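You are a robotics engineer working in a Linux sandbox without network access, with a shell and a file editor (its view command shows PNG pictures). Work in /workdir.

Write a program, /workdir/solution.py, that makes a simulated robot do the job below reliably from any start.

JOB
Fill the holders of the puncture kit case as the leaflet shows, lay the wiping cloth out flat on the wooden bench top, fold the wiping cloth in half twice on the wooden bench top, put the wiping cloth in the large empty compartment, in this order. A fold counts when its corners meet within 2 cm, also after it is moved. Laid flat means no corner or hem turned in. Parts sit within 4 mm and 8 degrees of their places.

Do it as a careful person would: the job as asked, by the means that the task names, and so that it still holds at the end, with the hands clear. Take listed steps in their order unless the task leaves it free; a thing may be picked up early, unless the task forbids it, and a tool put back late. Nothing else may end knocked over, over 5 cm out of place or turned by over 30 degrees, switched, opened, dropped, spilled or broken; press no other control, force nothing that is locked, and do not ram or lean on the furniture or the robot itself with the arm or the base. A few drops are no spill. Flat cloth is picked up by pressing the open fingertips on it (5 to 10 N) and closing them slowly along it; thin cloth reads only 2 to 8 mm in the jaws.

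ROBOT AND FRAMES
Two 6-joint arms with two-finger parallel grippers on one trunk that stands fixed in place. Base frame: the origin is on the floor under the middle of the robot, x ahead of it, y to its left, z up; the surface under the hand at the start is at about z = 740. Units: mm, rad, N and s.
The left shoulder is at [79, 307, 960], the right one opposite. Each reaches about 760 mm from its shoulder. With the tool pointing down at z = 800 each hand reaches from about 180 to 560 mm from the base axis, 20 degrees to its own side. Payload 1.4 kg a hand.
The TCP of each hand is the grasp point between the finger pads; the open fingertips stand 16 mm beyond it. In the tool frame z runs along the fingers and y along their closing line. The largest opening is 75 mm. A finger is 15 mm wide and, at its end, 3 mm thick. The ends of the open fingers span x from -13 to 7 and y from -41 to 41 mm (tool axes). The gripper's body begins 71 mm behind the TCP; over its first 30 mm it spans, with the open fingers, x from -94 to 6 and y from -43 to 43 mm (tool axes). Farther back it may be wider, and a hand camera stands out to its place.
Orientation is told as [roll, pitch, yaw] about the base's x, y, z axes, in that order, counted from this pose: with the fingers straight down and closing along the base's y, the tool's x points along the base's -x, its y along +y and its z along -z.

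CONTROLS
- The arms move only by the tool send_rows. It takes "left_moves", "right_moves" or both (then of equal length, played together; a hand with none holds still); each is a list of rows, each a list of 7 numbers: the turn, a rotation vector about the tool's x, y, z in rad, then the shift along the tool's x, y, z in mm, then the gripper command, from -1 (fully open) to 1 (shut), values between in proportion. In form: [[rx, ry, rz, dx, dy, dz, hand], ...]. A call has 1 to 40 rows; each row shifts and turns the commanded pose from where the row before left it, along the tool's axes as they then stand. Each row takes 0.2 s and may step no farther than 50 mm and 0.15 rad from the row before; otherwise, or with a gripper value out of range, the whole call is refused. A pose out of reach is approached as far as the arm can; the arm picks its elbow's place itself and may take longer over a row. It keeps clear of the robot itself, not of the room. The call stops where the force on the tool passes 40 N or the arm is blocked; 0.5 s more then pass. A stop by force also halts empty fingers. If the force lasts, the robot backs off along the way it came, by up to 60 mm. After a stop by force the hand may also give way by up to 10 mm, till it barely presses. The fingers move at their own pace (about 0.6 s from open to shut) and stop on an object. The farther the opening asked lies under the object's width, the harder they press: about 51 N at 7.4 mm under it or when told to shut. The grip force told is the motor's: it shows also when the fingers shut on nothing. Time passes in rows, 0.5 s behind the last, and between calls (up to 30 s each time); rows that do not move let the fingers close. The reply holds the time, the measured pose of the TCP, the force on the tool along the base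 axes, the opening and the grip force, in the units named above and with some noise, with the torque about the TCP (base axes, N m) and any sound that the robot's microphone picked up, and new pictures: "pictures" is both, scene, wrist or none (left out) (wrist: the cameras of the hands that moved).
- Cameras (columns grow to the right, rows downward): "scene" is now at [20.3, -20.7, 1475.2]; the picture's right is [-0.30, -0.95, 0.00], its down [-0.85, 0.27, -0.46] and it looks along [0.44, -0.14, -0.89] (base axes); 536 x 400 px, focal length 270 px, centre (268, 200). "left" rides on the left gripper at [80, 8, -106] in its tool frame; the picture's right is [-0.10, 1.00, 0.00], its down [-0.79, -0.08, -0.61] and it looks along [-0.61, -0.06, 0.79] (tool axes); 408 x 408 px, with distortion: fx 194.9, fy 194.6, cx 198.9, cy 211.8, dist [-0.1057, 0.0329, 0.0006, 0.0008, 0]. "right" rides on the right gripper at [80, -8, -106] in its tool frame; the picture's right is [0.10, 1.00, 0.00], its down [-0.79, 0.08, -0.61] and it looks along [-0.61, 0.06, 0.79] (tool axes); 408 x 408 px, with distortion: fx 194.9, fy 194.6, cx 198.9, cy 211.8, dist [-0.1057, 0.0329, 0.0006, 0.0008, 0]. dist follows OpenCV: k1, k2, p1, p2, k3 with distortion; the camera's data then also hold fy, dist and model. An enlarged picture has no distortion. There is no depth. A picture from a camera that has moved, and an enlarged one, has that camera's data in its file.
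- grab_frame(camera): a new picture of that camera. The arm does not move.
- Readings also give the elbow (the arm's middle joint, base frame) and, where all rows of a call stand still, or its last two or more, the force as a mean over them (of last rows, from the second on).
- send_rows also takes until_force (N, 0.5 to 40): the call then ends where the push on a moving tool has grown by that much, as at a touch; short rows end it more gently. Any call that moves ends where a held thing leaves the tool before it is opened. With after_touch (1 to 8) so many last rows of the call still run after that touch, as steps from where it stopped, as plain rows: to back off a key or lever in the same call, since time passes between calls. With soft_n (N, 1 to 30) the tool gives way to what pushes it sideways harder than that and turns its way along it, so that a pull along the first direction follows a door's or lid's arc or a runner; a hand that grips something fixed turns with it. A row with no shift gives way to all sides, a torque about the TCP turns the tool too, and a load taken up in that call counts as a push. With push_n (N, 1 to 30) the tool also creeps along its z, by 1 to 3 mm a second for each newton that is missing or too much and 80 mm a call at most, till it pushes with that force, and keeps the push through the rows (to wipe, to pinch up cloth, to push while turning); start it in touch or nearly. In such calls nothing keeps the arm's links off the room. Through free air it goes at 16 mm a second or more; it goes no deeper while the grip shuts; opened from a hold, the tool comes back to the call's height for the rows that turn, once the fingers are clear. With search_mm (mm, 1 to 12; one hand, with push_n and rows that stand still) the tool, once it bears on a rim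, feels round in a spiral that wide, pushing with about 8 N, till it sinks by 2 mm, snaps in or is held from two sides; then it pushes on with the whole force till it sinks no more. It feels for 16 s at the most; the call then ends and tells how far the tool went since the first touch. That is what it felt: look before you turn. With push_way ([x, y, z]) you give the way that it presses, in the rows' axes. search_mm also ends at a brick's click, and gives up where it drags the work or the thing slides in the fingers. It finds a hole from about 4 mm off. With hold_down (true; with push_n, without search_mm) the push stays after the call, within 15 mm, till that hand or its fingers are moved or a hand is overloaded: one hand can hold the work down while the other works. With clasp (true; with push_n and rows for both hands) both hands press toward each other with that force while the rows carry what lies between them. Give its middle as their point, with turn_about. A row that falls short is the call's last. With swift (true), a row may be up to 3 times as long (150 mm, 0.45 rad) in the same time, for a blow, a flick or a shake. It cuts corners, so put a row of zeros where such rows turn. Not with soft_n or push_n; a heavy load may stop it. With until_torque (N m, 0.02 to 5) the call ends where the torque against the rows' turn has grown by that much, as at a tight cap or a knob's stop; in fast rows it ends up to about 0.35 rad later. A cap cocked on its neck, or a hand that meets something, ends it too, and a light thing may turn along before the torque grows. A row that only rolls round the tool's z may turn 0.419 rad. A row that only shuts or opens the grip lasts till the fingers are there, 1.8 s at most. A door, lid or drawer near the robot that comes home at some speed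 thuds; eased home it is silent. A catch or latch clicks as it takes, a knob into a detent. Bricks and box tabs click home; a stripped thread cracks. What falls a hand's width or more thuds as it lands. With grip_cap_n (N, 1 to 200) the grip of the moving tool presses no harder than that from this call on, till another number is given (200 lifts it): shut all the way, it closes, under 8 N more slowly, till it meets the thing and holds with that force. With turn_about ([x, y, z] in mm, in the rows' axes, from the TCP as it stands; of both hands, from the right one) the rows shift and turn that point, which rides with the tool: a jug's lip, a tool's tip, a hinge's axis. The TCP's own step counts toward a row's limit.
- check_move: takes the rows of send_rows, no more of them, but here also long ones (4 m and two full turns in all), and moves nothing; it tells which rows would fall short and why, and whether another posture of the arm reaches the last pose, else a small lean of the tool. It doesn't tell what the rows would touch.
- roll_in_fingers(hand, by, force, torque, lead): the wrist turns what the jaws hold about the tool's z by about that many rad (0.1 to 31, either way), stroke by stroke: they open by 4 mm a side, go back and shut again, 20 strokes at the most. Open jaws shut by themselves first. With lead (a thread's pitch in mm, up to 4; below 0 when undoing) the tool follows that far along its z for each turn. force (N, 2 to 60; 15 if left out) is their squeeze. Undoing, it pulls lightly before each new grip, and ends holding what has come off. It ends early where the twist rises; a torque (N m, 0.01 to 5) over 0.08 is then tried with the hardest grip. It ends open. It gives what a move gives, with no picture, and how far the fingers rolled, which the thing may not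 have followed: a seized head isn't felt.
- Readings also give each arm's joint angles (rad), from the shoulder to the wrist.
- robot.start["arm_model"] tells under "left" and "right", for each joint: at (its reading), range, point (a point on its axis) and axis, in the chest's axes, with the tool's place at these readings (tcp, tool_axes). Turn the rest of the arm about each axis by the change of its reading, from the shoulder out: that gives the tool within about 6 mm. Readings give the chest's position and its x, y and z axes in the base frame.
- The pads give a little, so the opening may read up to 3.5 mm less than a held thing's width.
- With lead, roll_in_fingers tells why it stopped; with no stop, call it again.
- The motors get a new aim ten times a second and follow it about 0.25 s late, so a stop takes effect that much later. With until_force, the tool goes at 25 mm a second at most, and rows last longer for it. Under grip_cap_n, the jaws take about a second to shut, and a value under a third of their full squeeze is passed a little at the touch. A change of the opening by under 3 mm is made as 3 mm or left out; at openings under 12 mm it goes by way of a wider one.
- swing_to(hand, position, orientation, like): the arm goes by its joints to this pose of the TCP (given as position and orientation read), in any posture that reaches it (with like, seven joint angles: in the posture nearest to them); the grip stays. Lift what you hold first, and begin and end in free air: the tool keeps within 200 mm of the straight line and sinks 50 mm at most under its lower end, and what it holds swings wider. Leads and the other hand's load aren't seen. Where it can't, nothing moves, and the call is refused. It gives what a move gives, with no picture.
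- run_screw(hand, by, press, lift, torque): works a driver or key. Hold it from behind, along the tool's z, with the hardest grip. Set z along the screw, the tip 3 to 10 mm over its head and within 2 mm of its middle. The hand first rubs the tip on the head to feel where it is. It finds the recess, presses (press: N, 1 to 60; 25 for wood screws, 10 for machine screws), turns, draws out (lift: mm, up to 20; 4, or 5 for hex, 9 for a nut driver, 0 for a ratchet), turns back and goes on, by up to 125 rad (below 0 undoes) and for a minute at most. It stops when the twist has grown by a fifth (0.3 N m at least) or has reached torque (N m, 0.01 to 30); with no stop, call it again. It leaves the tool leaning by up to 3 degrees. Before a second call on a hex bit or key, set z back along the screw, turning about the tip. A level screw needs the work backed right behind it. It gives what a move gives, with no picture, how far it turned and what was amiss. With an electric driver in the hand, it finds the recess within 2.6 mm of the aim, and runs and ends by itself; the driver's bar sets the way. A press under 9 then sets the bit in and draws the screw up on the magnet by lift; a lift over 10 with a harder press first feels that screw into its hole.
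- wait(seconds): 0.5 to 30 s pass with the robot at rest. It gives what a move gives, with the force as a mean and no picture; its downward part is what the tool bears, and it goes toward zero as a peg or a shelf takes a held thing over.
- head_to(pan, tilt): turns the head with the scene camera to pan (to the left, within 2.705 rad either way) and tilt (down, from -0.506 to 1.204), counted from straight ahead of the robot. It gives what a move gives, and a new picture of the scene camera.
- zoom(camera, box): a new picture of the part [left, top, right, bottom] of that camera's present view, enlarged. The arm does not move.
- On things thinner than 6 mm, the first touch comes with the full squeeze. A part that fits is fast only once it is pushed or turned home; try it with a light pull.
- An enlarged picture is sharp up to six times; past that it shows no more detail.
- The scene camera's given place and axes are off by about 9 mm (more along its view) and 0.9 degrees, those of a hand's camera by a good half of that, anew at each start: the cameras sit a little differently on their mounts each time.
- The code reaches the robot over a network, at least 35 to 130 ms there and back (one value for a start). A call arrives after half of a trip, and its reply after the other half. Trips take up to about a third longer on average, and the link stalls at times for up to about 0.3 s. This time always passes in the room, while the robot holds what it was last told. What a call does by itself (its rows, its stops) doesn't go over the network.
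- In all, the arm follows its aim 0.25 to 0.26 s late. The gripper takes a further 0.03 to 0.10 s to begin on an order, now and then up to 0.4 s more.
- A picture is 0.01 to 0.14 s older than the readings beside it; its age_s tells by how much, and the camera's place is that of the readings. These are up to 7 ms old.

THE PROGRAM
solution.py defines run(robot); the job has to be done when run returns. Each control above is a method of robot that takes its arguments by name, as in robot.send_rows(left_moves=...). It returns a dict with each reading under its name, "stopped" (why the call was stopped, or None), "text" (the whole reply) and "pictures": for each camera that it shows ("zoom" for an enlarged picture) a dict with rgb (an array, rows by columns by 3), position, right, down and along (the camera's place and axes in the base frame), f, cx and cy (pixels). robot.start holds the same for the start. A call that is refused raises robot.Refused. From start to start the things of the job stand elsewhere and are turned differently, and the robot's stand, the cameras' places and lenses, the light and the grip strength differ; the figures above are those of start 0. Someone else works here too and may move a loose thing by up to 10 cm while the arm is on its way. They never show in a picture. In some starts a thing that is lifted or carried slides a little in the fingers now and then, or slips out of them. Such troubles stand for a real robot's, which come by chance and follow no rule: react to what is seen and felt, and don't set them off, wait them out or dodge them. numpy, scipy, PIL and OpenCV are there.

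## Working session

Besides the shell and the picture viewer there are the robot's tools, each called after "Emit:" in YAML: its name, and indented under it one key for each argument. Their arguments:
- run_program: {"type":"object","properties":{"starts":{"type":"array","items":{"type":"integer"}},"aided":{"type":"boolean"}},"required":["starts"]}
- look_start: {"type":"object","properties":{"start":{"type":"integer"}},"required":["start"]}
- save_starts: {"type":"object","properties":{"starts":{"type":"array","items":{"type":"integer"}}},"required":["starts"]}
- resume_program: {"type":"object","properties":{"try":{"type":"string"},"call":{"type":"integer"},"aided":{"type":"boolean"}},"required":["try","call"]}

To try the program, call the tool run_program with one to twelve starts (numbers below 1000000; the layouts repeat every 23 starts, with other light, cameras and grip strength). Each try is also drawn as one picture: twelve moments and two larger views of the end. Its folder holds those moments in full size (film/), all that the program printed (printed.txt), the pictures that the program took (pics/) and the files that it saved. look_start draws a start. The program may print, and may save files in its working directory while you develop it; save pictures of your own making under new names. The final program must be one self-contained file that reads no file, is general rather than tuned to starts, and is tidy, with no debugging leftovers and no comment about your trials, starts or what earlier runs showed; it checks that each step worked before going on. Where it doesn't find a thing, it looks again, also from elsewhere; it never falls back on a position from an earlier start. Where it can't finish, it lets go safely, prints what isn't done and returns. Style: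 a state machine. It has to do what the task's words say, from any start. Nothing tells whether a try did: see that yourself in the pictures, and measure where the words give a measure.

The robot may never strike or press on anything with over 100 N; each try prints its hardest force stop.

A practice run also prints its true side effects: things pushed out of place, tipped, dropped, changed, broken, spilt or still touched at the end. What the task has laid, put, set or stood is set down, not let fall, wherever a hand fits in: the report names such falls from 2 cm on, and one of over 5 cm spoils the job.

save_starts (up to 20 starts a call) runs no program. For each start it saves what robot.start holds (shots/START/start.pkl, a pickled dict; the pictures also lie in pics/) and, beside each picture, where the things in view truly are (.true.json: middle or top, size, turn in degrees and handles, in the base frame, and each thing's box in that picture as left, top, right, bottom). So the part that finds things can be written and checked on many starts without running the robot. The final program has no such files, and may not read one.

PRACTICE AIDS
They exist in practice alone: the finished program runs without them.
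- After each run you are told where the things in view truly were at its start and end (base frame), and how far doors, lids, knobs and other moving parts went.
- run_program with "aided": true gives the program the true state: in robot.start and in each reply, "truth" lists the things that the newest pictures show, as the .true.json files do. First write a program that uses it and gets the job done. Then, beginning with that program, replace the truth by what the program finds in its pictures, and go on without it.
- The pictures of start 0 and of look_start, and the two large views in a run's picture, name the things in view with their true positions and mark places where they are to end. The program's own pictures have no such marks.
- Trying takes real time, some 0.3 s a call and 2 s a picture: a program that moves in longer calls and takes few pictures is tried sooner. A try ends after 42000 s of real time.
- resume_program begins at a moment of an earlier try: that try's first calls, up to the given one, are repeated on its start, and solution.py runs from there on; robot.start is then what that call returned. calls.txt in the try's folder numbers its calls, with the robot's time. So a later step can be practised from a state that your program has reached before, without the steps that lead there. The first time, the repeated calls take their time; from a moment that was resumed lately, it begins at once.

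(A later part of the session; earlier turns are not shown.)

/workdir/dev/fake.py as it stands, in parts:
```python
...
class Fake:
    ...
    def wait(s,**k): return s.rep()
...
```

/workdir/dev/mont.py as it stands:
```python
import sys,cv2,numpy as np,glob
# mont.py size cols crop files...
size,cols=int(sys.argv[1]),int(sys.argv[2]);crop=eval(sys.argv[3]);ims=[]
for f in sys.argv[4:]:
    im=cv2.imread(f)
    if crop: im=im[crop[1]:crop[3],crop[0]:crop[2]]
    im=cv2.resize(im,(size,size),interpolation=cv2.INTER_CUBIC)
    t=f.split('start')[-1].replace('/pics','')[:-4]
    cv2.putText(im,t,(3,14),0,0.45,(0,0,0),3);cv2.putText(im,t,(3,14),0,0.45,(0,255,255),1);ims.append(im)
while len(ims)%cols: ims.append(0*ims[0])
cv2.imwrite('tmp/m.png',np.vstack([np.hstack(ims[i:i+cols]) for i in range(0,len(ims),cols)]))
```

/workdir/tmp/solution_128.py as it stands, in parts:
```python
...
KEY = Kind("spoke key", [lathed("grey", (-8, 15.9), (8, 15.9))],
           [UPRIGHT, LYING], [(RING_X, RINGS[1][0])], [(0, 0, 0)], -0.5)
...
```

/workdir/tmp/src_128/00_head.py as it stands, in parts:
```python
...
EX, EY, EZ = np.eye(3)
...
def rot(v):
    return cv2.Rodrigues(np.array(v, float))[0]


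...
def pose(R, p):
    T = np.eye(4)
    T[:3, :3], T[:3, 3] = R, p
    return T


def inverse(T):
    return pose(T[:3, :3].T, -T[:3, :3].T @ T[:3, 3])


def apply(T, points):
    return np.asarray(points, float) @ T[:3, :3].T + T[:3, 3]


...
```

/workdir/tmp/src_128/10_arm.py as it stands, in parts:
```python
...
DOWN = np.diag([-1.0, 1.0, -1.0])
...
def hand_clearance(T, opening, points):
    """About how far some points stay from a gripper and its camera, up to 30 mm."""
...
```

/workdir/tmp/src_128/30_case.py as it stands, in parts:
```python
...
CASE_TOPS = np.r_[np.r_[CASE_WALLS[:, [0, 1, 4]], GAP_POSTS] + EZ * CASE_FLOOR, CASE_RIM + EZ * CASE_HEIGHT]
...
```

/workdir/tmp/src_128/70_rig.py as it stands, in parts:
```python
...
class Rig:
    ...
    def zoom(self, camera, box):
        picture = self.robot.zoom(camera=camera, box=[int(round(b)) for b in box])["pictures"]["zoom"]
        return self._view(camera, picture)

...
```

View /workdir/tmp/m.png

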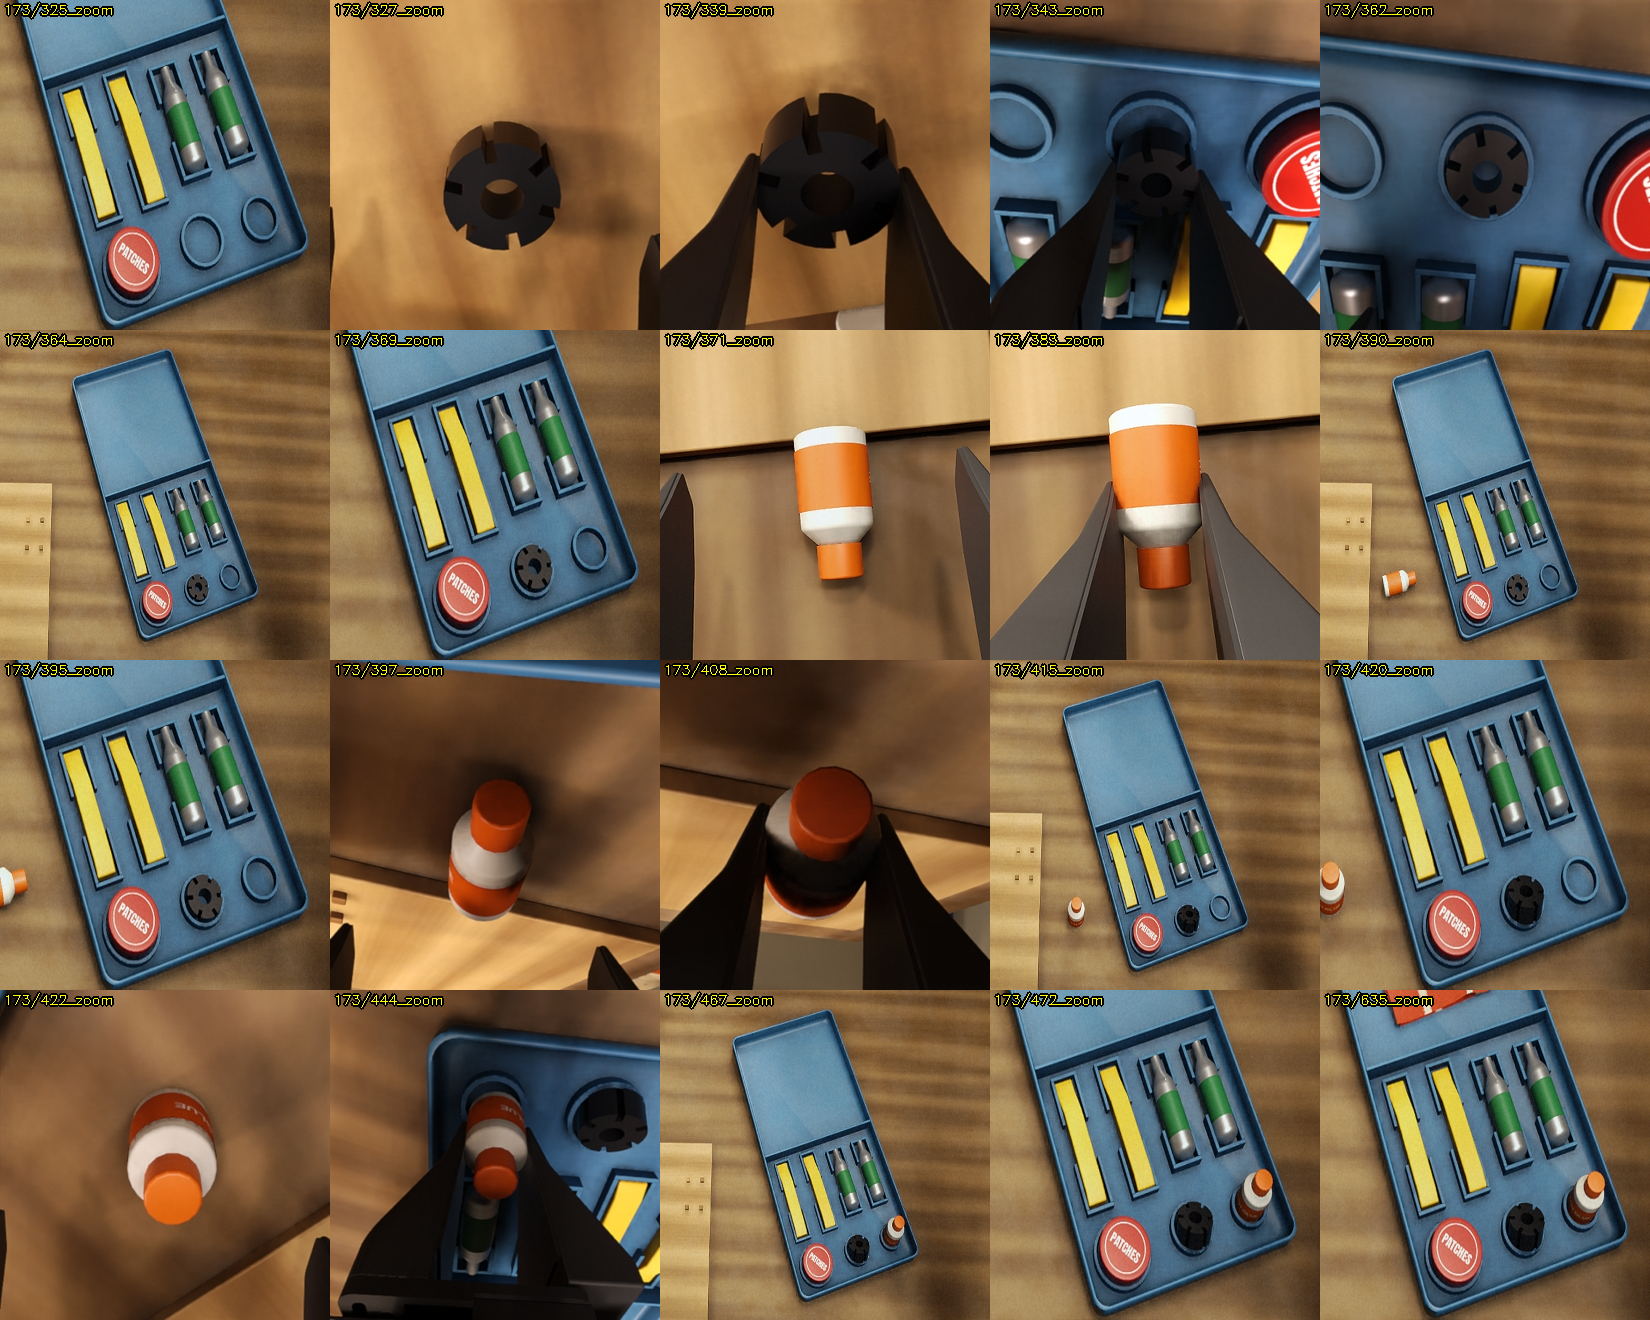

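```bash
cd /workdir && cat src/82_planner.py src/55_layout.py && grep -n "def hand_clearance" -B22 -A22 src/*.py | cut -d- -f3- | head -80
```

```text
Grasp = namedtuple("Grasp", "cost hand tool hold")  # hold: the part's pose in the tool's frame
NO_GRASP = Grasp(np.inf, None, None, None)


class Planner:
    """Chooses how to grip a part, and whether it has to be set down and gripped anew on its way."""
    TILTS = np.arange(-0.9, 0.95, 0.1)

    def __init__(self, rig, layout, part, seat, held):
        self.least = -2.5 if held else 0.3  # the room asked for the fingers as they set the part down
        self.rig, self.layout, self.part, self.kind, self.seat = rig, layout, part, part.kind, seat
        self.clutter, self.walls = layout.clutter(part), layout.walls()

    def strain(self, hand, T, least=0.3):
        """What speaks against a pose of a hand around the part; infinite if it cannot be taken."""
        opening = self.kind.width + 6
        if joint_margin(hand, T) < -0.05 or deck_margin(T, opening) < 0:
            return np.inf
        outer = np.r_[apply(T, np.concatenate(finger_solids(opening))), apply(T, PALM) - EZ * 4,
                      apply(T, [CAMERA - EZ * 12]) - EZ * 28]
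        room = hand_clearance(T, opening, self.clutter)
        over_ground = (outer[:, 2] - self.layout.ground(outer)).min()
        if min(over_ground, hand_clearance(T, opening, self.walls), room + 2) < least:
            return np.inf
        reading = self.rig.calibration.reading_for(hand, T)
        margin = min(joint_margin(hand, shifted(reading, EZ * z)) for z in (0, 35))
        to_deck = deck_margin(reading, opening + 8)
        if margin < 0.06 or to_deck < 6:
            return np.inf
        return (3 * T[2, 0] ** 2 + 6 * T[2, 1] ** 2 + 4 * max(0.25 - margin, 0)
                + (max(7 - room, 0) / 4) ** 2 + max(20 - to_deck, 0) / 15
                + 0.05 * joints(hand, T)[5] ** 2 + np.linalg.norm(T[:3, 3] - ARM_BASE[hand]) / 1000)

    def grasps(self, T):
        places = product((self.kind.sink, self.kind.sink / 5), self.kind.grips)
        return next(filter(None, (self._grasps_at(T, *place) for place in places)), [])

    def _grasps_at(self, T, sink, grip):
        """For each hand and each way of holding a part at a pose, the best grasp."""
        best = {}
        for variant in self.kind.variants(T):
            point = apply(variant, grip) - EZ * sink
            for closing in variant[:3, 1] * np.array([[1]] if self.kind.is_round else [[1], [-1]]):
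                sway = np.clip(np.arcsin(closing[2]), -0.3, 0.3)
                if abs(closing[2]) > 0.9:
                    closing, sway = np.cross(variant[:3, 0], closing), 0.0
                for tilt, hand in product(self.TILTS, HANDS):
                    tool = tips_pose(point, heading(closing) - np.pi / 2, tilt, sway)
                    tips = apply(tool, np.concatenate(finger_solids(self.kind.width + 10)))
                    tool[2, 3] += np.clip((self.layout.ground(tips) + 1.5 - tips[:, 2]).max(), 0, 6)
                    hold = inverse(tool) @ variant
                    key = hand, tuple(np.round(hold[:3, ::2].ravel(), 2))
                    grasp = Grasp(self.strain(hand, tool), hand, tool, hold)
                    best[key] = min(best.get(key, NO_GRASP), grasp, key=by_first)
        return sorted((grasp for grasp in best.values() if np.isfinite(grasp.cost)), key=by_first)

    def placing(self, grasp, T, slack=0.0):
        """The best way to bring a part that is held so to a pose, or to lean off it by some slack."""
        options = []
        for variant in self.kind.variants(T):
            tool = variant @ inverse(grasp.hold)
            sway = turn_between(tool[:3, 1], level(heading(tool[:3, 1])))
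            sway = unit(sway) * min(np.linalg.norm(sway), 0.05 + 2 * slack + (0.2 + 2.5 * slack) * (self.kind is LEVER))
            lean = turn_between(tool[:3, 2], -EZ)
            lean = unit(lean) * np.clip(np.linalg.norm(lean) - 0.6, 0, slack * (self.kind is GLUE))
            tool = turned_about(tool, sway + lean, T[:3, 3])
            wanted, held = (apply(S, self.kind.corners)[:, 2].min() for S in (T, tool @ grasp.hold))
            tool[2, 3] += wanted - held
            options.append(grasp._replace(cost=self.strain(grasp.hand, tool, self.least), tool=tool))
        return min(options, key=by_first)

    def seating(self, grasp):
        placing = self.placing(grasp, self.seat)
        return placing if placing.tool[2, 2] < -0.74 else NO_GRASP

    def rests(self, stance):
        """Poses in which the part could be set down in a stance, the handiest first."""
        kind, layout = self.kind, self.layout
        others = cKDTree(np.r_[self.clutter, self.walls][:, :2])
        spots = level_grid(layout.board[:3, 3] + [60, -170, 0], 270, 27.0, 0).reshape(-1, 3)
        spots = spots[(spots[:, 0] > 280) & (spots[:, 0] < 500)]
        room = np.minimum(others.query(spots[:, :2])[0], 80)
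        between = (self.part.place + self.seat[:3, 3]) / 2
        order = np.argsort(np.linalg.norm(spots[:, :2] - [360, between[1]], axis=1) - 3 * room)
        for spot in spots[order]:
            for yaw in np.radians([0] if kind.spins_freely(stance) else np.arange(0, 360, 30)):
                T = kind.resting(stance, yaw, at_height(spot, layout.ground(spot)))
                foot = (apply(T, kind.cloud)[:, None] + circle(9, 0, 6)).reshape(-1, 3)
                even = np.ptp(layout.ground(foot)) == 0 and not layout.on_pegs(foot)
                if even and others.query(foot[:, :2])[0].min() > 4:
                    yield T

    def detours(self, grasps):
        """Ways by a resting place: their cost, the first grasp and its placing there.

        Where none leads on to the holder, the part is merely laid out in the open.
        """
        stances = self.kind.stances
        return (self._ways_by(stances[0], grasps, self.grasps(self.seat)[:12:2])
                or self._ways_by(stances[-1], grasps[:8], []))

    def _ways_by(self, stance, grasps, finals):
        ways = []
        for count, rest in enumerate(self.rests(stance)):
            onward = min((final.cost + self.placing(final, rest).cost for final in finals), default=20)
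            for grasp in grasps if np.isfinite(onward) else ():
                placing = self.placing(grasp, rest, 0.14)
                if np.isfinite(placing.cost):
                    ways.append((2.5 + grasp.cost + placing.cost + onward, grasp, placing))
            if count > (3 if self.kind.spins_freely(rest) else 30) * (1 if ways else 8):
                break
        return sorted(ways, key=by_first)

    def first_grasps(self):
        """Grasps of the part where it lies that lead to its holder, the best first."""
        T = self.part.pose
        lean = self.kind.lean(T)
        if np.linalg.norm(lean) < 0.06:
            T = turned_about(T, lean, T[:3, 3])
        grasps = self.grasps(T)
        ways = [(grasp.cost + 1.5 * self.seating(grasp).cost, grasp) for grasp in grasps]
        if min((cost for cost, _ in ways), default=np.inf) > 5:
            ways += [way[:2] for way in self.detours(grasps)]
        best = {id(grasp): grasp._replace(cost=cost) for cost, grasp in sorted(ways, key=by_first, reverse=True)}
        return sorted((grasp for grasp in best.values() if np.isfinite(grasp.cost)), key=by_first)


# ----------------------------------------------------------------------------- what lies where

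class Part:
    def __init__(self, kind, T, score=1.0):
        self.kind, self.pose, self.score = kind, T, score

    @property
    def place(self):
        return self.pose[:3, 3]


class Layout:
    """The things on the bench, as far as they have been seen."""

    def __init__(self, calibration):
        self.case = calibration.case
        self.board, self.parts, self.cloth = None, [], np.zeros((0, 3))

    def ground(self, points):
        """The height of the bench, the board or the case's floor under points."""
        heights = BENCH_Z + CASE_FLOOR * (outside(self.case(), CASE_HALF, points) < 0)
        if self.board is None:
            return heights
        return np.where(outside(self.board, BOARD_HALF, points) < 0, BOARD_TOP, heights)

    def on_pegs(self, points):
        """Whether any point is on the pegs between which the board holds cartridges."""
        return cKDTree(apply(self.board, BOARD_PEGS)[:, :2]).query(points[:, :2])[0].min() < 5

    def walls(self):
        return apply(self.case(), CASE_TOPS)

    def clutter(self, but=None):
        """Points on the loose things."""
        clouds = [apply(part.pose, part.kind.cloud) for part in self.parts if part is not but]
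        return np.concatenate([self.cloth[::4] + EZ * 12] + clouds)

    def is_flat_under(self, kind, T):
        if self.board is None or cKDTree(self.walls()[:, :2]).query(apply(T, kind.cloud)[:, :2])[0].min() < 5:
            return False
        return self.ground(T[:3, 3] + circle(12, 0, 8)).min() >= self.ground(apply(T, kind.cloud)).max()

    def find(self, view, kind, expected=None, favour=0.07):
        """The parts of a kind in a view, the clearest first; or only those near an expected pose, which is favoured."""
        found = []
        for pixel in blobs(view, kind, BENCH_Z + 18):
            spots = np.array([view.on_level(pixel, BENCH_Z + height) for height in (18, 55 if kind is GLUE else 18)])
            near = expected is None or np.linalg.norm(spots - expected[:3, 3], axis=1).min() < 35
            if near and 140 < spots[0, 0] < 720:
                fits = [part for T in guesses(view, kind, pixel, self.ground) for part in self._fit(view, kind, T)]
                found += sorted(fits, key=lambda part: part.score)[-1:]
        if expected is not None:
            found += self._fit(view, kind, expected, favour)
        trace("fits", kind.name, np.array([p.score for p in found]), level=2)
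        odds = [1.0 if expected is not None else self._odds(part) for part in found]
        found = [Part(kind, p.pose, p.score * o) for p, o in zip(found, odds) if p.score * max(o, 1) > 0.42]
        found.sort(key=lambda part: -part.score)
        return [part for k, part in enumerate(found)
                if all(np.linalg.norm(part.place - p.place) > 0.9 * kind.width for p in found[:k])]

    def _odds(self, part):
        """A part is believed more readily near the board, or in a holder of its own, than elsewhere."""
        if outside(self.case(), CASE_HALF, part.place) < 0:
            seats = apply(self.case(), [seat[:3, 3] for seat in part.kind.seats])
            return 1.0 if np.linalg.norm(seats - part.place, axis=1).min() < 16 else 0.85
        if self.board is None:
            return 1.0
        return np.interp(outside(self.board, BOARD_HALF, part.place), [25, 150], [1.18, 0.85])

    def _fit(self, view, kind, T, favour=0.0):
        """Fits from a guess; the farther one leans, the less it is believed."""
        slant, rolls = 0.08 if kind is CARTRIDGE else 0.03, (0,)
        if not self.is_flat_under(kind, T):
            slant, rolls = 0.45, (0,) if kind.is_round or favour else (0, -0.6, 0.6)
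        info, reaches = resting_info(T, slant, 5 + 10 * slant), CLOSE if favour else WIDE
        fits = [fit_part(view, kind, T @ pose(rot(EX * roll), 0), info, reaches) for roll in rolls]
        return [Part(kind, S, score * (1 + favour - 0.1 * np.linalg.norm(kind.lean(S)))) for S, score in fits]

    def seat(self, kind, number):
        return self.case() @ kind.seats[number]


def bearing(hand, point):
    return heading(np.asarray(point)[:2] - ARM_BASE[hand][:2])


def tool_pose(point, yaw, tilt=0.0, toward=None):
    """Fingers down and turned by yaw, then tilted so that they point toward a heading."""
    lean = rot(rot(EZ * (yaw if toward is None else toward)) @ EY * -tilt)
    return pose(lean @ rot(EZ * yaw) @ DOWN, point)


def tips_pose(point, yaw, tilt, sway=0.0):
    """The lowest edge of the shut fingertips at a point; sway leans them along their closing line."""
    R = rot(rot(EZ * yaw) @ EX * sway) @ tool_pose(point, yaw, tilt)[:3, :3]
    return pose(R, point - R @ TIPS + EZ * 5.5 * abs(R[2, 0]))


def finger_solids(opening):
    return [(solid + EY * opening / 2) * [1, side, 1] for solid in FINGER for side in (-1, 1)]


src/10_arm.py:129:def hand_clearance(T, opening, points):
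    """About how far some points stay from a gripper and its camera, up to 30 mm."""
    local = apply(inverse(T), points)
    x, y, z = local.T
    half = np.maximum(opening / 2 + np.interp(z, (-68, -17, 16), (32, 10.5, 3.2)), 50 * (z < -62))
    back = np.interp(z, (-66, -60, -17, 16), (-94, -74, -38, -4))
    body = np.max([np.abs(y) - half, x - 7, 0.7 * (back - x), z - 16], 0)
    return np.minimum(body, np.linalg.norm(local - CAMERA + EZ * 12, axis=1) - 28).min(initial=30)


PARKED = {hand: tool_pose([270, 320 * side, 1130], 0.1 * side, 0.6) for hand, side in SIDE.items()}
```

```bash
cd /workdir && d=runs/128_start173/pics; python3 - <<'E'
import json,numpy as np
np.set_printoptions(precision=2,suppress=True)
for n in (362,371,383,397,408,422,440):
    p=json.load(open(f'runs/128_start173/pics/{n}_zoom.json'))
    print(n,{k:np.array(p[k]) for k in ('position','along','down')})
E
python3 dev/mont.py 500 3 "(200,300,500,600)" $d/395_zoom.png $d/420_zoom.png $d/635_zoom.png; python3 -c "
import cv2;print(cv2.imread('$d/395_zoom.png').shape)"
```

```text
362 {'position': array([ 244.9, -224.7,  920.9]), 'along': array([ 0.66,  0.26, -0.71]), 'down': array([0.68, 0.21, 0.71])}
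371 {'position': array([256. , 260. , 939.2]), 'along': array([ 0.02, -0.05, -1.  ]), 'down': array([ 0.07,  1.  , -0.05])}
383 {'position': array([255.5, 248.4, 917.9]), 'along': array([ 0.01,  0.04, -1.  ]), 'down': array([0.07, 1.  , 0.04])}
397 {'position': array([ 340.3, -147.2,  828.6]), 'along': array([-0.27,  0.95, -0.18]), 'down': array([-0.09,  0.16,  0.98])}
408 {'position': array([ 335.6, -145.8,  813.1]), 'along': array([-0.28,  0.94, -0.18]), 'down': array([-0.08,  0.16,  0.98])}
422 {'position': array([243.1, -83.2, 931.1]), 'along': array([ 0.42,  0.48, -0.77]), 'down': array([0.54, 0.54, 0.64])}
440 {'position': array([244.7, -87.1, 897.6]), 'along': array([ 0.37,  0.5 , -0.79]), 'down': array([0.5 , 0.61, 0.62])}
(400, 536, 3)
```

View /workdir/tmp/m.png

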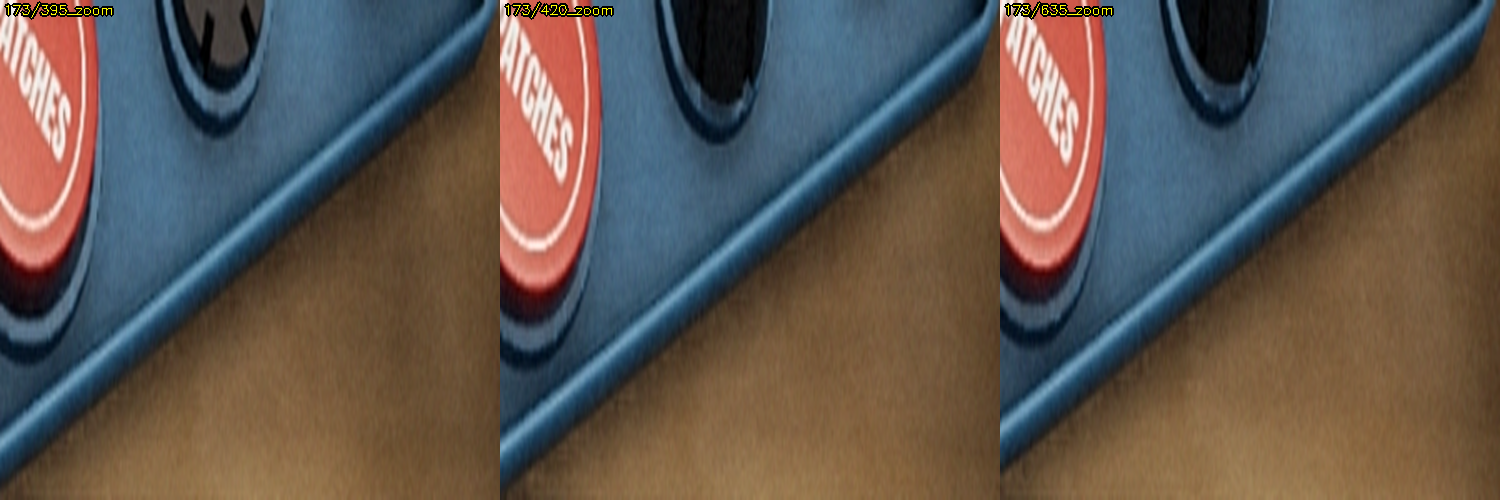

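```bash
cd /workdir && python3 - <<'E'
import glob
d='runs/128_start173'
L=[l.split() for l in open(d+'/calls.txt')]
c=[int(l[0]) for l in L if l[-1] in('grab_frame','zoom','head_to')]
p=sorted((int(f.split('/')[-1].split('_')[0]),f) for f in glob.glob(d+'/pics/*.png'))
p=[n for n,f in p if n>=1]
m=dict(zip(c,p));print(len(c),len(p))
a=[k for k,v in m.items() if v==395][0];b=[k for k,v in m.items() if v==415][0]
for l in L[a-1:b]: print(l,m.get(int(l[0]),''))
E
cat > solution.py <<'E'
def run(robot):
    s = robot.start
    print({k: s[k] for k in ("right_position", "right_orientation", "right_wrist_force", "right_elbow", "left_position")})
    r = robot.grab_frame(camera="scene")
    r2 = robot.grab_frame(camera="left")
    for q in (s, r, r2):
        print([(t.get("name"), t.get("middle"), t.get("turn")) for t in q.get("truth", []) if "key" in t.get("name", "")])
E
```

```text
178 178
['357', '520.2', 's', 'zoom'] 395
['358', '535.1', 's', 'send_rows'] 
['359', '535.2', 's', 'zoom'] 397
['360', '538.7', 's', 'send_rows'] 
['361', '539.7', 's', 'send_rows'] 
['362', '540.8', 's', 'send_rows'] 
['363', '542.0', 's', 'send_rows'] 
['364', '543.0', 's', 'send_rows'] 
['365', '544.0', 's', 'send_rows'] 
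['366', '545.0', 's', 'send_rows'] 
['367', '546.6', 's', 'send_rows'] 
['368', '547.6', 's', 'send_rows'] 
['369', '547.8', 's', 'zoom'] 408
['370', '554.9', 's', 'send_rows'] 
['371', '556.5', 's', 'send_rows'] 
['372', '557.6', 's', 'send_rows'] 
['373', '559.0', 's', 'send_rows'] 
['374', '560.6', 's', 'send_rows'] 
['375', '564.2', 's', 'send_rows'] 
['376', '564.3', 's', 'zoom'] 415
```

Emit:
resume_program:
  try: "128_start173"
  call: 369
  aided: true

```text
start 173: the program ran to its end; ended at 548 s after 2 calls; force stops 0; side effects: pk glue is still touched; picture: runs/129_start173/film.png
truly, at the start (base frame, mm): puncture kit case middle [449.0, -153.0, 751.0], turned -73.0 degrees; tyre lever middle [380.0, 193.0, 755.0], turned -90.0 degrees; tyre lever middle [380.0, 103.0, 755.0], turned -90.0 degrees; gas cartridge middle [380.0, 147.0, 760.0], turned -90.0 degrees; gas cartridge middle [380.0, 57.0, 760.0], turned -90.0 degrees; patch tin middle [250.0, 64.0, 760.0], turned -90.0 degrees; spoke key middle [250.0, 134.0, 757.0], turned -90.0 degrees; glue bottle middle [257.0, 246.0, 753.0], turned 180.0 degrees; wiping cloth middle [610.0, 206.0, 755.0], its own corners [[632.0, 230.0, 741.0], [674.0, 159.0, 741.0], [527.0, 148.0, 743.0], [554.0, 328.0, 741.0]], 30% lying open; large empty compartment top [541.0, -125.0, 744.0], turned -73.0 degrees; torch middle [439.0, 694.0, 970.0], turned 1.0 degrees; puncture parts board middle [320.0, 125.0, 746.0], turned -90.0 degrees
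truly, at the end (base frame, mm): puncture kit case middle [449.0, -153.0, 751.0], turned -73.0 degrees; tyre lever middle [367.0, -105.0, 750.0], turned -73.0 degrees; tyre lever middle [378.0, -151.0, 750.0], turned -72.0 degrees; gas cartridge middle [392.0, -195.0, 755.0], turned -73.0 degrees; gas cartridge middle [406.0, -237.0, 755.0], turned -73.0 degrees; patch tin middle [281.0, -140.0, 755.0], turned -124.0 degrees; spoke key middle [300.0, -207.0, 752.0], turned -145.0 degrees; glue bottle middle [305.0, -20.0, 775.0], turned 14.0 degrees; wiping cloth middle [610.0, 206.0, 755.0], its own corners [[632.0, 230.0, 741.0], [674.0, 159.0, 741.0], [527.0, 148.0, 743.0], [554.0, 328.0, 741.0]], 30% lying open; wooden bench top top [590.0, -300.0, 740.0], turned -90.0 degrees; large empty compartment top [541.0, -125.0, 744.0], turned -73.0 degrees; puncture parts board middle [320.0, 125.0, 746.0], turned -90.0 degrees
{'right_position': [300.0, -19.8, 788.1], 'right_orientation': [0.05, -0.73, 1.754], 'right_wrist_force': [1.5, -0.3, -1.1], 'right_elbow': [167.9, -215.0, 1195.9], 'left_position': [280.3, 314.3, 1130.1]}
[('spoke key', None, None)]
[('spoke key', None, None)]
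[('spoke key', None, None)]
```

Emit:
resume_program:
  try: "128_start173"
  call: 370
  aided: true

```text
start 173: the program ran to its end; ended at 555 s after 2 calls; force stops 0; side effects: pk glue is still touched; picture: runs/130_start173/film.png
truly, at the start (base frame, mm): puncture kit case middle [449.0, -153.0, 751.0], turned -73.0 degrees; tyre lever middle [380.0, 193.0, 755.0], turned -90.0 degrees; tyre lever middle [380.0, 103.0, 755.0], turned -90.0 degrees; gas cartridge middle [380.0, 147.0, 760.0], turned -90.0 degrees; gas cartridge middle [380.0, 57.0, 760.0], turned -90.0 degrees; patch tin middle [250.0, 64.0, 760.0], turned -90.0 degrees; spoke key middle [250.0, 134.0, 757.0], turned -90.0 degrees; glue bottle middle [257.0, 246.0, 753.0], turned 180.0 degrees; wiping cloth middle [610.0, 206.0, 755.0], its own corners [[632.0, 230.0, 741.0], [674.0, 159.0, 741.0], [527.0, 148.0, 743.0], [554.0, 328.0, 741.0]], 30% lying open; large empty compartment top [541.0, -125.0, 744.0], turned -73.0 degrees; torch middle [439.0, 694.0, 970.0], turned 1.0 degrees; puncture parts board middle [320.0, 125.0, 746.0], turned -90.0 degrees
truly, at the end (base frame, mm): puncture kit case middle [449.0, -153.0, 751.0], turned -73.0 degrees; tyre lever middle [367.0, -105.0, 750.0], turned -73.0 degrees; tyre lever middle [378.0, -151.0, 750.0], turned -72.0 degrees; gas cartridge middle [392.0, -195.0, 755.0], turned -73.0 degrees; gas cartridge middle [406.0, -237.0, 755.0], turned -73.0 degrees; patch tin middle [281.0, -140.0, 755.0], turned -124.0 degrees; spoke key middle [300.0, -207.0, 752.0], turned -145.0 degrees; glue bottle middle [301.0, -22.0, 791.0], turned -105.0 degrees; wiping cloth middle [610.0, 206.0, 755.0],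 its own corners [[632.0, 230.0, 741.0], [674.0, 159.0, 741.0], [527.0, 148.0, 743.0], [554.0, 328.0, 741.0]], 30% lying open; large empty compartment top [541.0, -125.0, 744.0], turned -73.0 degrees; puncture parts board middle [320.0, 125.0, 746.0], turned -90.0 degrees
{'right_position': [304.4, -25.6, 803.4], 'right_orientation': [-0.017, 0.766, -1.091], 'right_wrist_force': [-1.9, -0.1, 0.2], 'right_elbow': [233.9, -220.0, 1160.9], 'left_position': [280.1, 314.3, 1130.1]}
[('spoke key', None, None)]
[('spoke key', None, None)]
[('spoke key', None, None)]
```

```bash
cd /workdir && sed -n 60,260p src/70_rig.py
```

```text
            view.hide([DECK] + [solid for hand in HANDS for solid in self._arm_solids(hand)])
        else:
            tool = view.pose @ inverse(self.calibration.mount(camera))
            view.hide([apply(tool, s) for s in finger_solids(self.width(camera)) + [PALM]],
                      int(1 + 1.5 * view.scale_at(tool[:3, 3])))
        return view

    def _arm_solids(self, hand):
        frames = link_frames(hand, joints(hand, self.reading(hand)))
        ball = 55 * np.r_[circle(1, 0, 8), circle(0.7, 0.7, 8), circle(0.7, -0.7, 8)]
        tool = self.at(hand)
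        spine = [f[:3, 3] for f in frames[1:5]] + [apply(tool, [-44, 0, -110])]
        camera = apply(tool, self.calibration.mount(hand)[:3, 3])
        return ([np.r_[ball + a, ball + b] for a, b in zip(spine, spine[1:])]
                + [apply(tool, s) for s in finger_solids(self.width(hand)) + [PALM]]
                + [np.r_[ball * 0.35 + camera, ball * 0.35 + spine[-1]]])

    def look(self, camera):
        self.whole[camera] = self._view(camera, self._frame(camera))
        return self.whole[camera]

    def turn_head(self, pan, tilt):
        self.robot.head_to(pan=float(pan), tilt=float(tilt))
        return self.look("scene")

    def zoom(self, camera, box):
        picture = self.robot.zoom(camera=camera, box=[int(round(b)) for b in box])["pictures"]["zoom"]
        return self._view(camera, picture)

    def zoom_on(self, points, margin, camera="scene"):
        """An enlarged picture of some points and so many mm around them."""
        view = copy(self.whole[camera])
        told = view.told if camera == "scene" else self.reading(camera) @ self.calibration.mounts[camera]
        view.pose = self.calibration.camera(camera, told)
        ring = circle(margin, 0, 8) @ view.pose[:3, :3].T
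        pixels = view.project(np.reshape(points, (-1, 1, 3)) + ring).reshape(-1, 2)
        low = np.clip(pixels.min(0), 0, view.size - 30)
        return self.zoom(camera, np.r_[low, np.clip(pixels.max(0), low + 30, view.size)])

    # Moves

    def _rows(self, hand, start, end, count):
        turn = rotvec(start[:3, :3].T @ end[:3, :3]) / count
        shift = start[:3, :3].T @ (end[:3, 3] - start[:3, 3]) / count
        return [[*turn, *(rot(-turn * k) @ shift), 1 - self.jaws[hand] / 37.5] for k in range(count)]

    def send(self, rows, loaded=False, **options):
        """Play rows for one or both hands; gives why they were stopped, or None.

        The commanded poses are kept track of, and set right by the readings unless a load
        holds the hands off them.
        """
        for first in range(0, max(map(len, rows.values())), 40):
            batch = {hand: [[float(x) for x in row] for row in own[first:first + 40]]
                     for hand, own in rows.items()}
            self.last = self.robot.send_rows(**{h + "_moves": r for h, r in batch.items()}, **options)
            stopped = self.last["stopped"] or next(
                (f"{key}: {why}" for key, why in self.last.items() if "out of reach" in key), None)
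            for hand, own in batch.items():
                for row in own:
                    self.aim[hand] = stepped(self.aim[hand], row[:6])
                lag = step_between(self.aim[hand], self.reading(hand))
                trace("lag", hand, lag * [57, 57, 57, 1, 1, 1], self.force(hand), list(options), stopped, level=2)
                self.astray[hand] = np.linalg.norm(lag[3:]) > 7 or np.linalg.norm(lag[:3]) > 0.04
                if stopped or "push_n" in options:
                    self.aim[hand] = self.reading(hand)
                    if not stopped:
                        way = np.array(options["push_way"]) * GIVE * options["push_n"]
                        self.aim[hand] = stepped(self.aim[hand], np.r_[0, 0, 0, way])
                elif not loaded:
                    self.aim[hand] = stepped(self.aim[hand], lag * (1.0 if self.astray[hand] else 0.25))
            if stopped:
                break
        return stopped

    def move(self, paths, speed=150.0, rest=0, **options):
        """Take hands through equally long lists of poses, at so many mm a second."""
        aims = {hand: [self.aim[hand]] + [self.calibration.reading_for(hand, T) for T in path]
                for hand, path in paths.items()}
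        rows = {hand: [] for hand in paths}
        for k in range(len(next(iter(paths.values())))):
            steps = np.array([step_between(a[k], a[k + 1]) for a in aims.values()])
            count = int(np.ceil(max(np.linalg.norm(steps[:, 3:], axis=1).max() / (0.2 * speed),
                                    np.linalg.norm(steps[:, :3], axis=1).max() / 0.145, 1)))
            for hand, a in aims.items():
                rows[hand] += self._rows(hand, a[k], a[k + 1], count)
        for hand in rows:
            rows[hand] += self.still(hand, rest)
        return self.send(rows, **options)

    def passed(self, paths):
        """How many poses of their paths the hands have left behind."""
        misses = sum(np.linalg.norm([step_between(T, self.at(hand)) * [100, 100, 100, 1, 1, 1] for T in path], axis=1)
                     for hand, path in paths.items())
        return int(misses.argmin()) + 1

    def go(self, paths, speed=150.0, rest=0, loaded=False):
        """As move, for a way that has to be free. Where a joint comes to its end, the hands go on from there."""
        stopped = self.move(paths, speed, rest, loaded=loaded)
        for _ in range(4):
            if stopped and "out of reach" in stopped:
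                paths = {hand: path[min(self.passed(paths), len(path) - 1):] for hand, path in paths.items()}
                stopped = self.move(paths, speed, rest, loaded=loaded)
        if not stopped and not loaded and any(self.astray[hand] for hand in paths):
            stopped = self.move({hand: path[-1:] for hand, path in paths.items()}, speed, rest)
        if stopped:
            raise Setback(f"a move was stopped: {stopped}")

    def ease(self, hand, target, tolerance, step=50.0):
        """Work the soft arm onto a nearby pose, correcting its aim by the readings.

        It sinks by a step at most at a time, and only while it is about over the pose.
        """
        for _ in range(16):
            over = self.above(hand, target, max(self.at(hand)[2, 3] - target[2, 3], 0))
            goal = self.calibration.reading_for(hand, shifted(target, EX * (over - target)[0, 3]))
            now = self.reading(hand)
            turn, way = step_between(now, goal)[:3], goal[:3, 3] - now[:3, 3]
            aside = np.linalg.norm(np.r_[way[:2], turn * [25, 25, 50]])
            trace("ease", way, aside, level=2)
            if aside < tolerance and abs(way[2]) < 0.8 + tolerance:
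                return
            way[2] = max(way[2], -step * min(tolerance / aside, 1) ** 2)
            count = int(np.linalg.norm(np.r_[way / 10, turn / 0.1])) + 1
            aim = shifted(stepped(self.aim[hand], np.r_[turn, 0, 0, 0]), way)
            stopped = self.send({hand: self._rows(hand, self.aim[hand], aim, count) + self.still(hand, 1)}, loaded=True)
            if stopped or np.linalg.norm(self.aim[hand][:3, 3] - self.reading(hand)[:3, 3]) > 10:
                return

    def still(self, hand, count):
        return [[0.0] * 6 + [1 - self.jaws[hand] / 37.5]] * count

    def set_jaws(self, hand, opening, rows=1, **options):
        """Bring the fingers to an opening, evenly over so many rows."""
        widths = np.linspace(min(self.width(hand), 75.0), opening, rows + 1)[1:]
        self.jaws[hand] = opening
        return self.send({hand: [[0.0] * 6 + [min(1 - w / 37.5, 1.0)] for w in widths]}, **options)

    def work_jaws(self, opening, targets, **options):
        """Open or shut the fingers slowly while the hands go to poses."""
        for _ in range(4):
            starts = {hand: min(self.width(hand), 75.0) for hand in targets}
            count = max(3, *(int(abs(opening - start) / 4.5) for start in starts.values()))
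            rows = {}
            for hand, target in targets.items():
                self.jaws[hand] = opening
                steps = self._rows(hand, self.aim[hand], self.calibration.reading_for(hand, target), count)
                widths = np.linspace(starts[hand], opening, count + 1)[1:]
                rows[hand] = [step[:6] + [1 - width / 37.5] for step, width in zip(steps, widths)]
            if not self.send(rows, loaded=True, **options):
                break

    def route(self, hand, target, height, start=None):
        """Poses that lead up to a height, across it by the joints, and down to a target."""
        start = self.at(hand) if start is None else start
        ends = [self.raised(hand, T, height) for T in (start, target)]
        first, last = (joints(hand, self.leaned(hand, self.off_deck(hand, T), 0.05)) for T in ends)
        path = [start, self.off_deck(hand, start, self.width(hand), 10.0), ends[0]]
        for q in np.linspace(first, last, int(np.abs(last - first).max() / 0.5) + 2):
            T = link_frames(hand, q)[-1]
            T[2, 3] = max(T[2, 3], min(ends[0][2, 3], ends[1][2, 3]))
            path.append(self.leaned(hand, self.off_deck(hand, T), 0.03))
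        path += [ends[1], target]
        return [T for before, T in zip(path, path[1:-1])
                if min(np.abs(T - before).max(), np.abs(T - target).max()) > 3] + [target]

    def off_deck(self, hand, T, opening=75.0, room=15.0):
        """T moved ahead until the hand keeps that far from the deck."""
        reading = self.calibration.reading_for(hand, T)
        ahead = next(x for x in range(0, 900, 3) if deck_margin(shifted(reading, EX * x), opening) >= room)
        return shifted(T, EX * ahead)

    def above(self, hand, T, rise):
        """The pose so many mm over T, or a little ahead of that where the deck is in the way."""
        return self.off_deck(hand, shifted(T, EZ * rise), max(self.jaws[hand], self.width(hand)), min(5 + rise / 2, 12))

    def leaned(self, hand, T, margin=0.12):
        """T leaning outward as far as the arm's joints need for that margin."""
        across = rot(EZ * bearing(hand, T[:3, 3])) @ EY
        for lean in np.arange(0, 0.65, 0.1):
            leaning = pose(rot(-across * lean) @ T[:3, :3], T[:3, 3])
            if joint_margin(hand, self.calibration.reading_for(hand, leaning)) > margin:
                return leaning
        return T

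    def raised(self, hand, T, height):
        """T lifted to a height, as the arm can take it there."""
        if T[2, 3] >= height:
            return T
        margin = min(0.12, joint_margin(hand, self.calibration.reading_for(hand, T)))
        leaning = self.leaned(hand, self.above(hand, T, height - T[2, 3]), margin)
        return self.above(hand, pose(leaning[:3, :3], T[:3, 3]), height - T[2, 3])

    def travel(self, hand, target, height=870.0, speed=200.0, rest=0):
        self.go({hand: self.route(hand, target, height)}, speed, rest)

    def park(self, *hands):
        for hand in hands:
            if np.linalg.norm(self.at(hand)[:3, 3] - PARKED[hand][:3, 3]) > 50:
                self.travel(hand, PARKED[hand], 900.0, 240.0)
```

Emit:
resume_program:
  try: "128_start173"
  call: 372
  aided: true

```text
start 173: the program ran to its end; ended at 558 s after 2 calls; force stops 0; side effects: pk glue is still touched; picture: runs/131_start173/film.png
truly, at the start (base frame, mm): puncture kit case middle [449.0, -153.0, 751.0], turned -73.0 degrees; tyre lever middle [380.0, 193.0, 755.0], turned -90.0 degrees; tyre lever middle [380.0, 103.0, 755.0], turned -90.0 degrees; gas cartridge middle [380.0, 147.0, 760.0], turned -90.0 degrees; gas cartridge middle [380.0, 57.0, 760.0], turned -90.0 degrees; patch tin middle [250.0, 64.0, 760.0], turned -90.0 degrees; spoke key middle [250.0, 134.0, 757.0], turned -90.0 degrees; glue bottle middle [257.0, 246.0, 753.0], turned 180.0 degrees; wiping cloth middle [610.0, 206.0, 755.0], its own corners [[632.0, 230.0, 741.0], [674.0, 159.0, 741.0], [527.0, 148.0, 743.0], [554.0, 328.0, 741.0]], 30% lying open; large empty compartment top [541.0, -125.0, 744.0], turned -73.0 degrees; torch middle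 [439.0, 694.0, 970.0], turned 1.0 degrees; puncture parts board middle [320.0, 125.0, 746.0], turned -90.0 degrees
truly, at the end (base frame, mm): puncture kit case middle [449.0, -153.0, 751.0], turned -73.0 degrees; tyre lever middle [366.0, -105.0, 750.0], turned -73.0 degrees; tyre lever middle [378.0, -151.0, 750.0], turned -72.0 degrees; gas cartridge middle [392.0, -195.0, 755.0], turned -73.0 degrees; gas cartridge middle [405.0, -238.0, 755.0], turned -74.0 degrees; patch tin middle [279.0, -141.0, 755.0], turned -125.0 degrees; spoke key middle [298.0, -208.0, 758.0], turned -154.0 degrees; glue bottle middle [301.0, -23.0, 774.0], turned -105.0 degrees; wiping cloth middle [610.0, 206.0, 755.0], its own corners [[632.0, 230.0, 741.0], [674.0, 159.0, 741.0], [527.0, 148.0, 743.0], [554.0, 328.0, 741.0]], 30% lying open; large empty compartment top [541.0, -125.0, 744.0], turned -73.0 degrees; puncture parts board middle [320.0, 125.0, 746.0], turned -90.0 degrees
{'right_position': [303.1, -24.7, 785.6], 'right_orientation': [-0.023, 0.771, -1.091], 'right_wrist_force': [2.5, -0.7, -2.1], 'right_elbow': [244.0, -215.0, 1151.0], 'left_position': [280.0, 314.3, 1130.1]}
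[('spoke key', None, None)]
[('spoke key', None, None)]
[('spoke key', None, None)]
```

```bash
cd /workdir && cp tmp/solution_128.py solution.py && grep -n "PALM\b\|FINGER =\|CAMERA =\|TIPS =\|CASE_TOPS" src/00_head.py src/10_arm.py src/30_case.py | head; sed -n 95,128p src/10_arm.py; python3 - <<'E'
exec(open('tmp/solution_128.py').read())
np.set_printoptions(precision=1,suppress=True)
r=[-0.023,0.771,-1.091]
R=rot(EZ*r[2])@rot(EY*r[1])@rot(EX*r[0])@DOWN
case=pose(rot(EZ*np.radians(17)),[449,-153,740])
print(apply(case,KEY.seats[0][:3,3]))
W=apply(case,CASE_TOPS)
for dz in (0,-7):
  for extra in (-4,-2,0,2,4,6):
    T=pose(R@rot(EY*np.radians(extra)),[303.1,-24.7,785.6+dz])
    c=[hand_clearance(T,26,w[None]) for w in W]
    k=np.argmin(c)
    print(dz,extra,round(T[2,0],2),round(c[k],1),W[k],apply(inverse(T),W[k]))
E
```

```text
src/10_arm.py:15:CAMERA = np.array([80.0, 0.0, -106.0])
src/10_arm.py:17:TIPS = np.array([1.5, 0.0, 16.0])  # between the ends of the fingers
src/10_arm.py:18:FINGER = [np.array([[7, 0, 16], [7, 3.2, 16], [-4, 0, 16], [-4, 3.2, 16],
src/10_arm.py:22:PALM = np.array([[x, y, z] for x in (-94, 6) for y in (-50, 50) for z in (-62, -125)], float)
src/30_case.py:53:CASE_TOPS = np.r_[np.r_[CASE_WALLS[:, [0, 1, 4]], GAP_POSTS] + EZ * CASE_FLOOR, CASE_RIM + EZ * CASE_HEIGHT]
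def reach_margin(hand, T):
    """How far the joints are from their limits, or the hand from the deck; negative if out of reach."""
    return min(joint_margin(hand, T), deck_margin(T) / 100)


def pressing(hand, T, force, aside=0.0):
    """The pose to aim at so that the soft arm, held up at T, presses down with that force, and aside with another."""
    q = joints(hand, T)
    frames = link_frames(hand, q)
    torques = [f[:3, :3] @ axis @ np.cross(apply(T, TIPS) - f[:3, 3], aside - EZ * force)
               for f, axis in zip(frames, JOINT_AXES)]
    return link_frames(hand, q + torques / JOINT_STIFFNESS)[-1] @ inverse(frames[-1]) @ T


def bearing(hand, point):
    return heading(np.asarray(point)[:2] - ARM_BASE[hand][:2])


def tool_pose(point, yaw, tilt=0.0, toward=None):
    """Fingers down and turned by yaw, then tilted so that they point toward a heading."""
    lean = rot(rot(EZ * (yaw if toward is None else toward)) @ EY * -tilt)
    return pose(lean @ rot(EZ * yaw) @ DOWN, point)


def tips_pose(point, yaw, tilt, sway=0.0):
    """The lowest edge of the shut fingertips at a point; sway leans them along their closing line."""
    R = rot(rot(EZ * yaw) @ EX * sway) @ tool_pose(point, yaw, tilt)[:3, :3]
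    return pose(R, point - R @ TIPS + EZ * 5.5 * abs(R[2, 0]))


def finger_solids(opening):
    return [(solid + EY * opening / 2) * [1, side, 1] for solid in FINGER for side in (-1, 1)]


[ 300.4 -207.8  752. ]
0 -4 0.65 14.9 [298.9 -97.5 762. ] [-63.  -37.9 -21.5]
0 -2 0.67 13.0 [298.9 -97.5 762. ] [-62.2 -37.9 -23.7]
0 0 0.7 11.2 [298.9 -97.5 762. ] [-61.3 -37.9 -25.8]
0 2 0.72 9.1 [377.3 -73.5 762. ] [-70.7  42.5 -40.6]
0 4 0.75 6.6 [373.2 -74.7 762. ] [-68.7  38.2 -42.3]
0 6 0.77 4.2 [373.2 -74.7 762. ] [-67.2  38.2 -44.7]
-7 -4 0.65 8.6 [303.  -96.2 762. ] [-59.1 -33.8 -27.4]
-7 -2 0.67 6.7 [303.  -96.2 762. ] [-58.1 -33.8 -29.5]
-7 0 0.7 4.8 [303.  -96.2 762. ] [-57.  -33.8 -31.5]
-7 2 0.72 2.7 [369.1 -76.  762. ] [-64.5  33.9 -44.1]
-7 4 0.75 0.3 [369.1 -76.  762. ] [-63.   33.9 -46.3]
-7 6 0.77 -2.1 [369.1 -76.  762. ] [-61.3  33.9 -48.5]
```

```bash
cd /workdir && cat > solution.py <<'E'
def run(robot):
    s = robot.start
    print(s["text"][:900])
    r = robot.wait(seconds=1)
    print({k: r[k] for k in ("right_position", "right_wrist_force", "right_torque")})
    robot.grab_frame(camera="scene")
    try:
        robot.swing_to(hand="left", position=[480, 110, 830], orientation=[0, -0.75, -2.0])
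    except robot.Refused as e:
        print(e)
    robot.grab_frame(camera="left")
    robot.zoom(camera="left", box=[100, 80, 310, 290])
E
```

```text
(no output)
```

Emit:
resume_program:
  try: "128_start173"
  call: 371
  aided: true

```text
start 173: the program ran to its end; ended at 560 s after 5 calls; force stops 0; side effects: pk glue is still touched; pk lever is still touched; picture: runs/132_start173/film.png
truly, at the start (base frame, mm): puncture kit case middle [449.0, -153.0, 751.0], turned -73.0 degrees; tyre lever middle [380.0, 193.0, 755.0], turned -90.0 degrees; tyre lever middle [380.0, 103.0, 755.0], turned -90.0 degrees; gas cartridge middle [380.0, 147.0, 760.0], turned -90.0 degrees; gas cartridge middle [380.0, 57.0, 760.0], turned -90.0 degrees; patch tin middle [250.0, 64.0, 760.0], turned -90.0 degrees; spoke key middle [250.0, 134.0, 757.0], turned -90.0 degrees; glue bottle middle [257.0, 246.0, 753.0], turned 180.0 degrees; wiping cloth middle [610.0, 206.0, 755.0], its own corners [[632.0, 230.0, 741.0], [674.0, 159.0, 741.0], [527.0, 148.0, 743.0], [554.0, 328.0, 741.0]], 30% lying open; large empty compartment top [541.0, -125.0, 744.0], turned -73.0 degrees; torch middle [439.0, 694.0, 970.0], turned 1.0 degrees; puncture parts board middle [320.0, 125.0, 746.0], turned -90.0 degrees
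truly, at the end (base frame, mm): puncture kit case middle [449.0, -153.0, 751.0], turned -73.0 degrees; tyre lever middle [366.0, -105.0, 750.0], turned -73.0 degrees; tyre lever middle [378.0, -151.0, 750.0], turned -72.0 degrees; gas cartridge middle [392.0, -195.0, 755.0], turned -73.0 degrees; gas cartridge middle [405.0, -238.0, 755.0], turned -74.0 degrees; patch tin middle [279.0, -141.0, 755.0], turned -125.0 degrees; spoke key middle [298.0, -208.0, 758.0], turned -154.0 degrees; glue bottle middle [301.0, -23.0, 773.0], turned -105.0 degrees; wiping cloth middle [610.0, 206.0, 755.0], its own corners [[632.0, 230.0, 741.0], [674.0, 159.0, 741.0], [527.0, 148.0, 743.0], [554.0, 328.0, 741.0]], 30% lying open; large empty compartment top [541.0, -125.0, 744.0], turned -73.0 degrees; puncture parts board middle [320.0, 125.0, 746.0], turned -90.0 degrees; puncture kit leaflet middle [870.0, -120.0, 873.0], turned -81.0 degrees
clock: 556.5
left_position: [280.1, 314.3, 1130.1]
left_orientation: [-0.014, -0.572, 0.128]
left_wrist_force: [0.7, 0.2, -0.6]
left_torque: [0.05, -0.03, 0.0]
left_grip_width: 38.9
left_grip_force: 0.1
left_joint angles: [-0.058, -0.37, 0.0, 1.546, 1.395, 1.595, 0.059]
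left_elbow: [-14.9, 296.3, 1206.2]
right_position: [303.9, -25.4, 784.1]
right_orientation: [-0.024, 0.768, -1.098]
right_wrist_force: [0.3, -0.9, 6.4]
right_torque: [-0.65, -0.57, -0.14]
right_grip_width: 24.4
right_grip_force: 21.5
right_joint angles: [0.433, 0.764, 0.0, 1.984, 0.463, 0.805, 1.492]
right_elbow: [244.0, -215.0, 1150.0]
right joints allow a turn about the tool's z of: [0.524, -3.665]
chest position: [-0.2, 0.1, 960.0]
chest axes: [[1.0, 0.0, 0.0001], [0.0, 1.0, 0.0], [-0.0001, 0.0, 1.0]]
head pan, tilt: [-0.002, 1.1]
{'right_position': [304.0, -25.5, 784.1], 'right_wrist_force': [-0.6, -0.9, 6.5], 'right_torque': [-0.65, -0.43, -0.08]}
```

```bash
cd /workdir && cp tmp/solution_128.py solution.py; ls runs/132_start173/pics | tail -8; python3 dev/mont.py 600 2 None $(ls runs/132_start173/pics/*left.png | tail -1) $(ls runs/132_start173/pics/*zoom.png | tail -1)
```

```text
417_scene.json
417_scene.png
419_left.json
419_left.png
420_zoom.json
420_zoom.png
```

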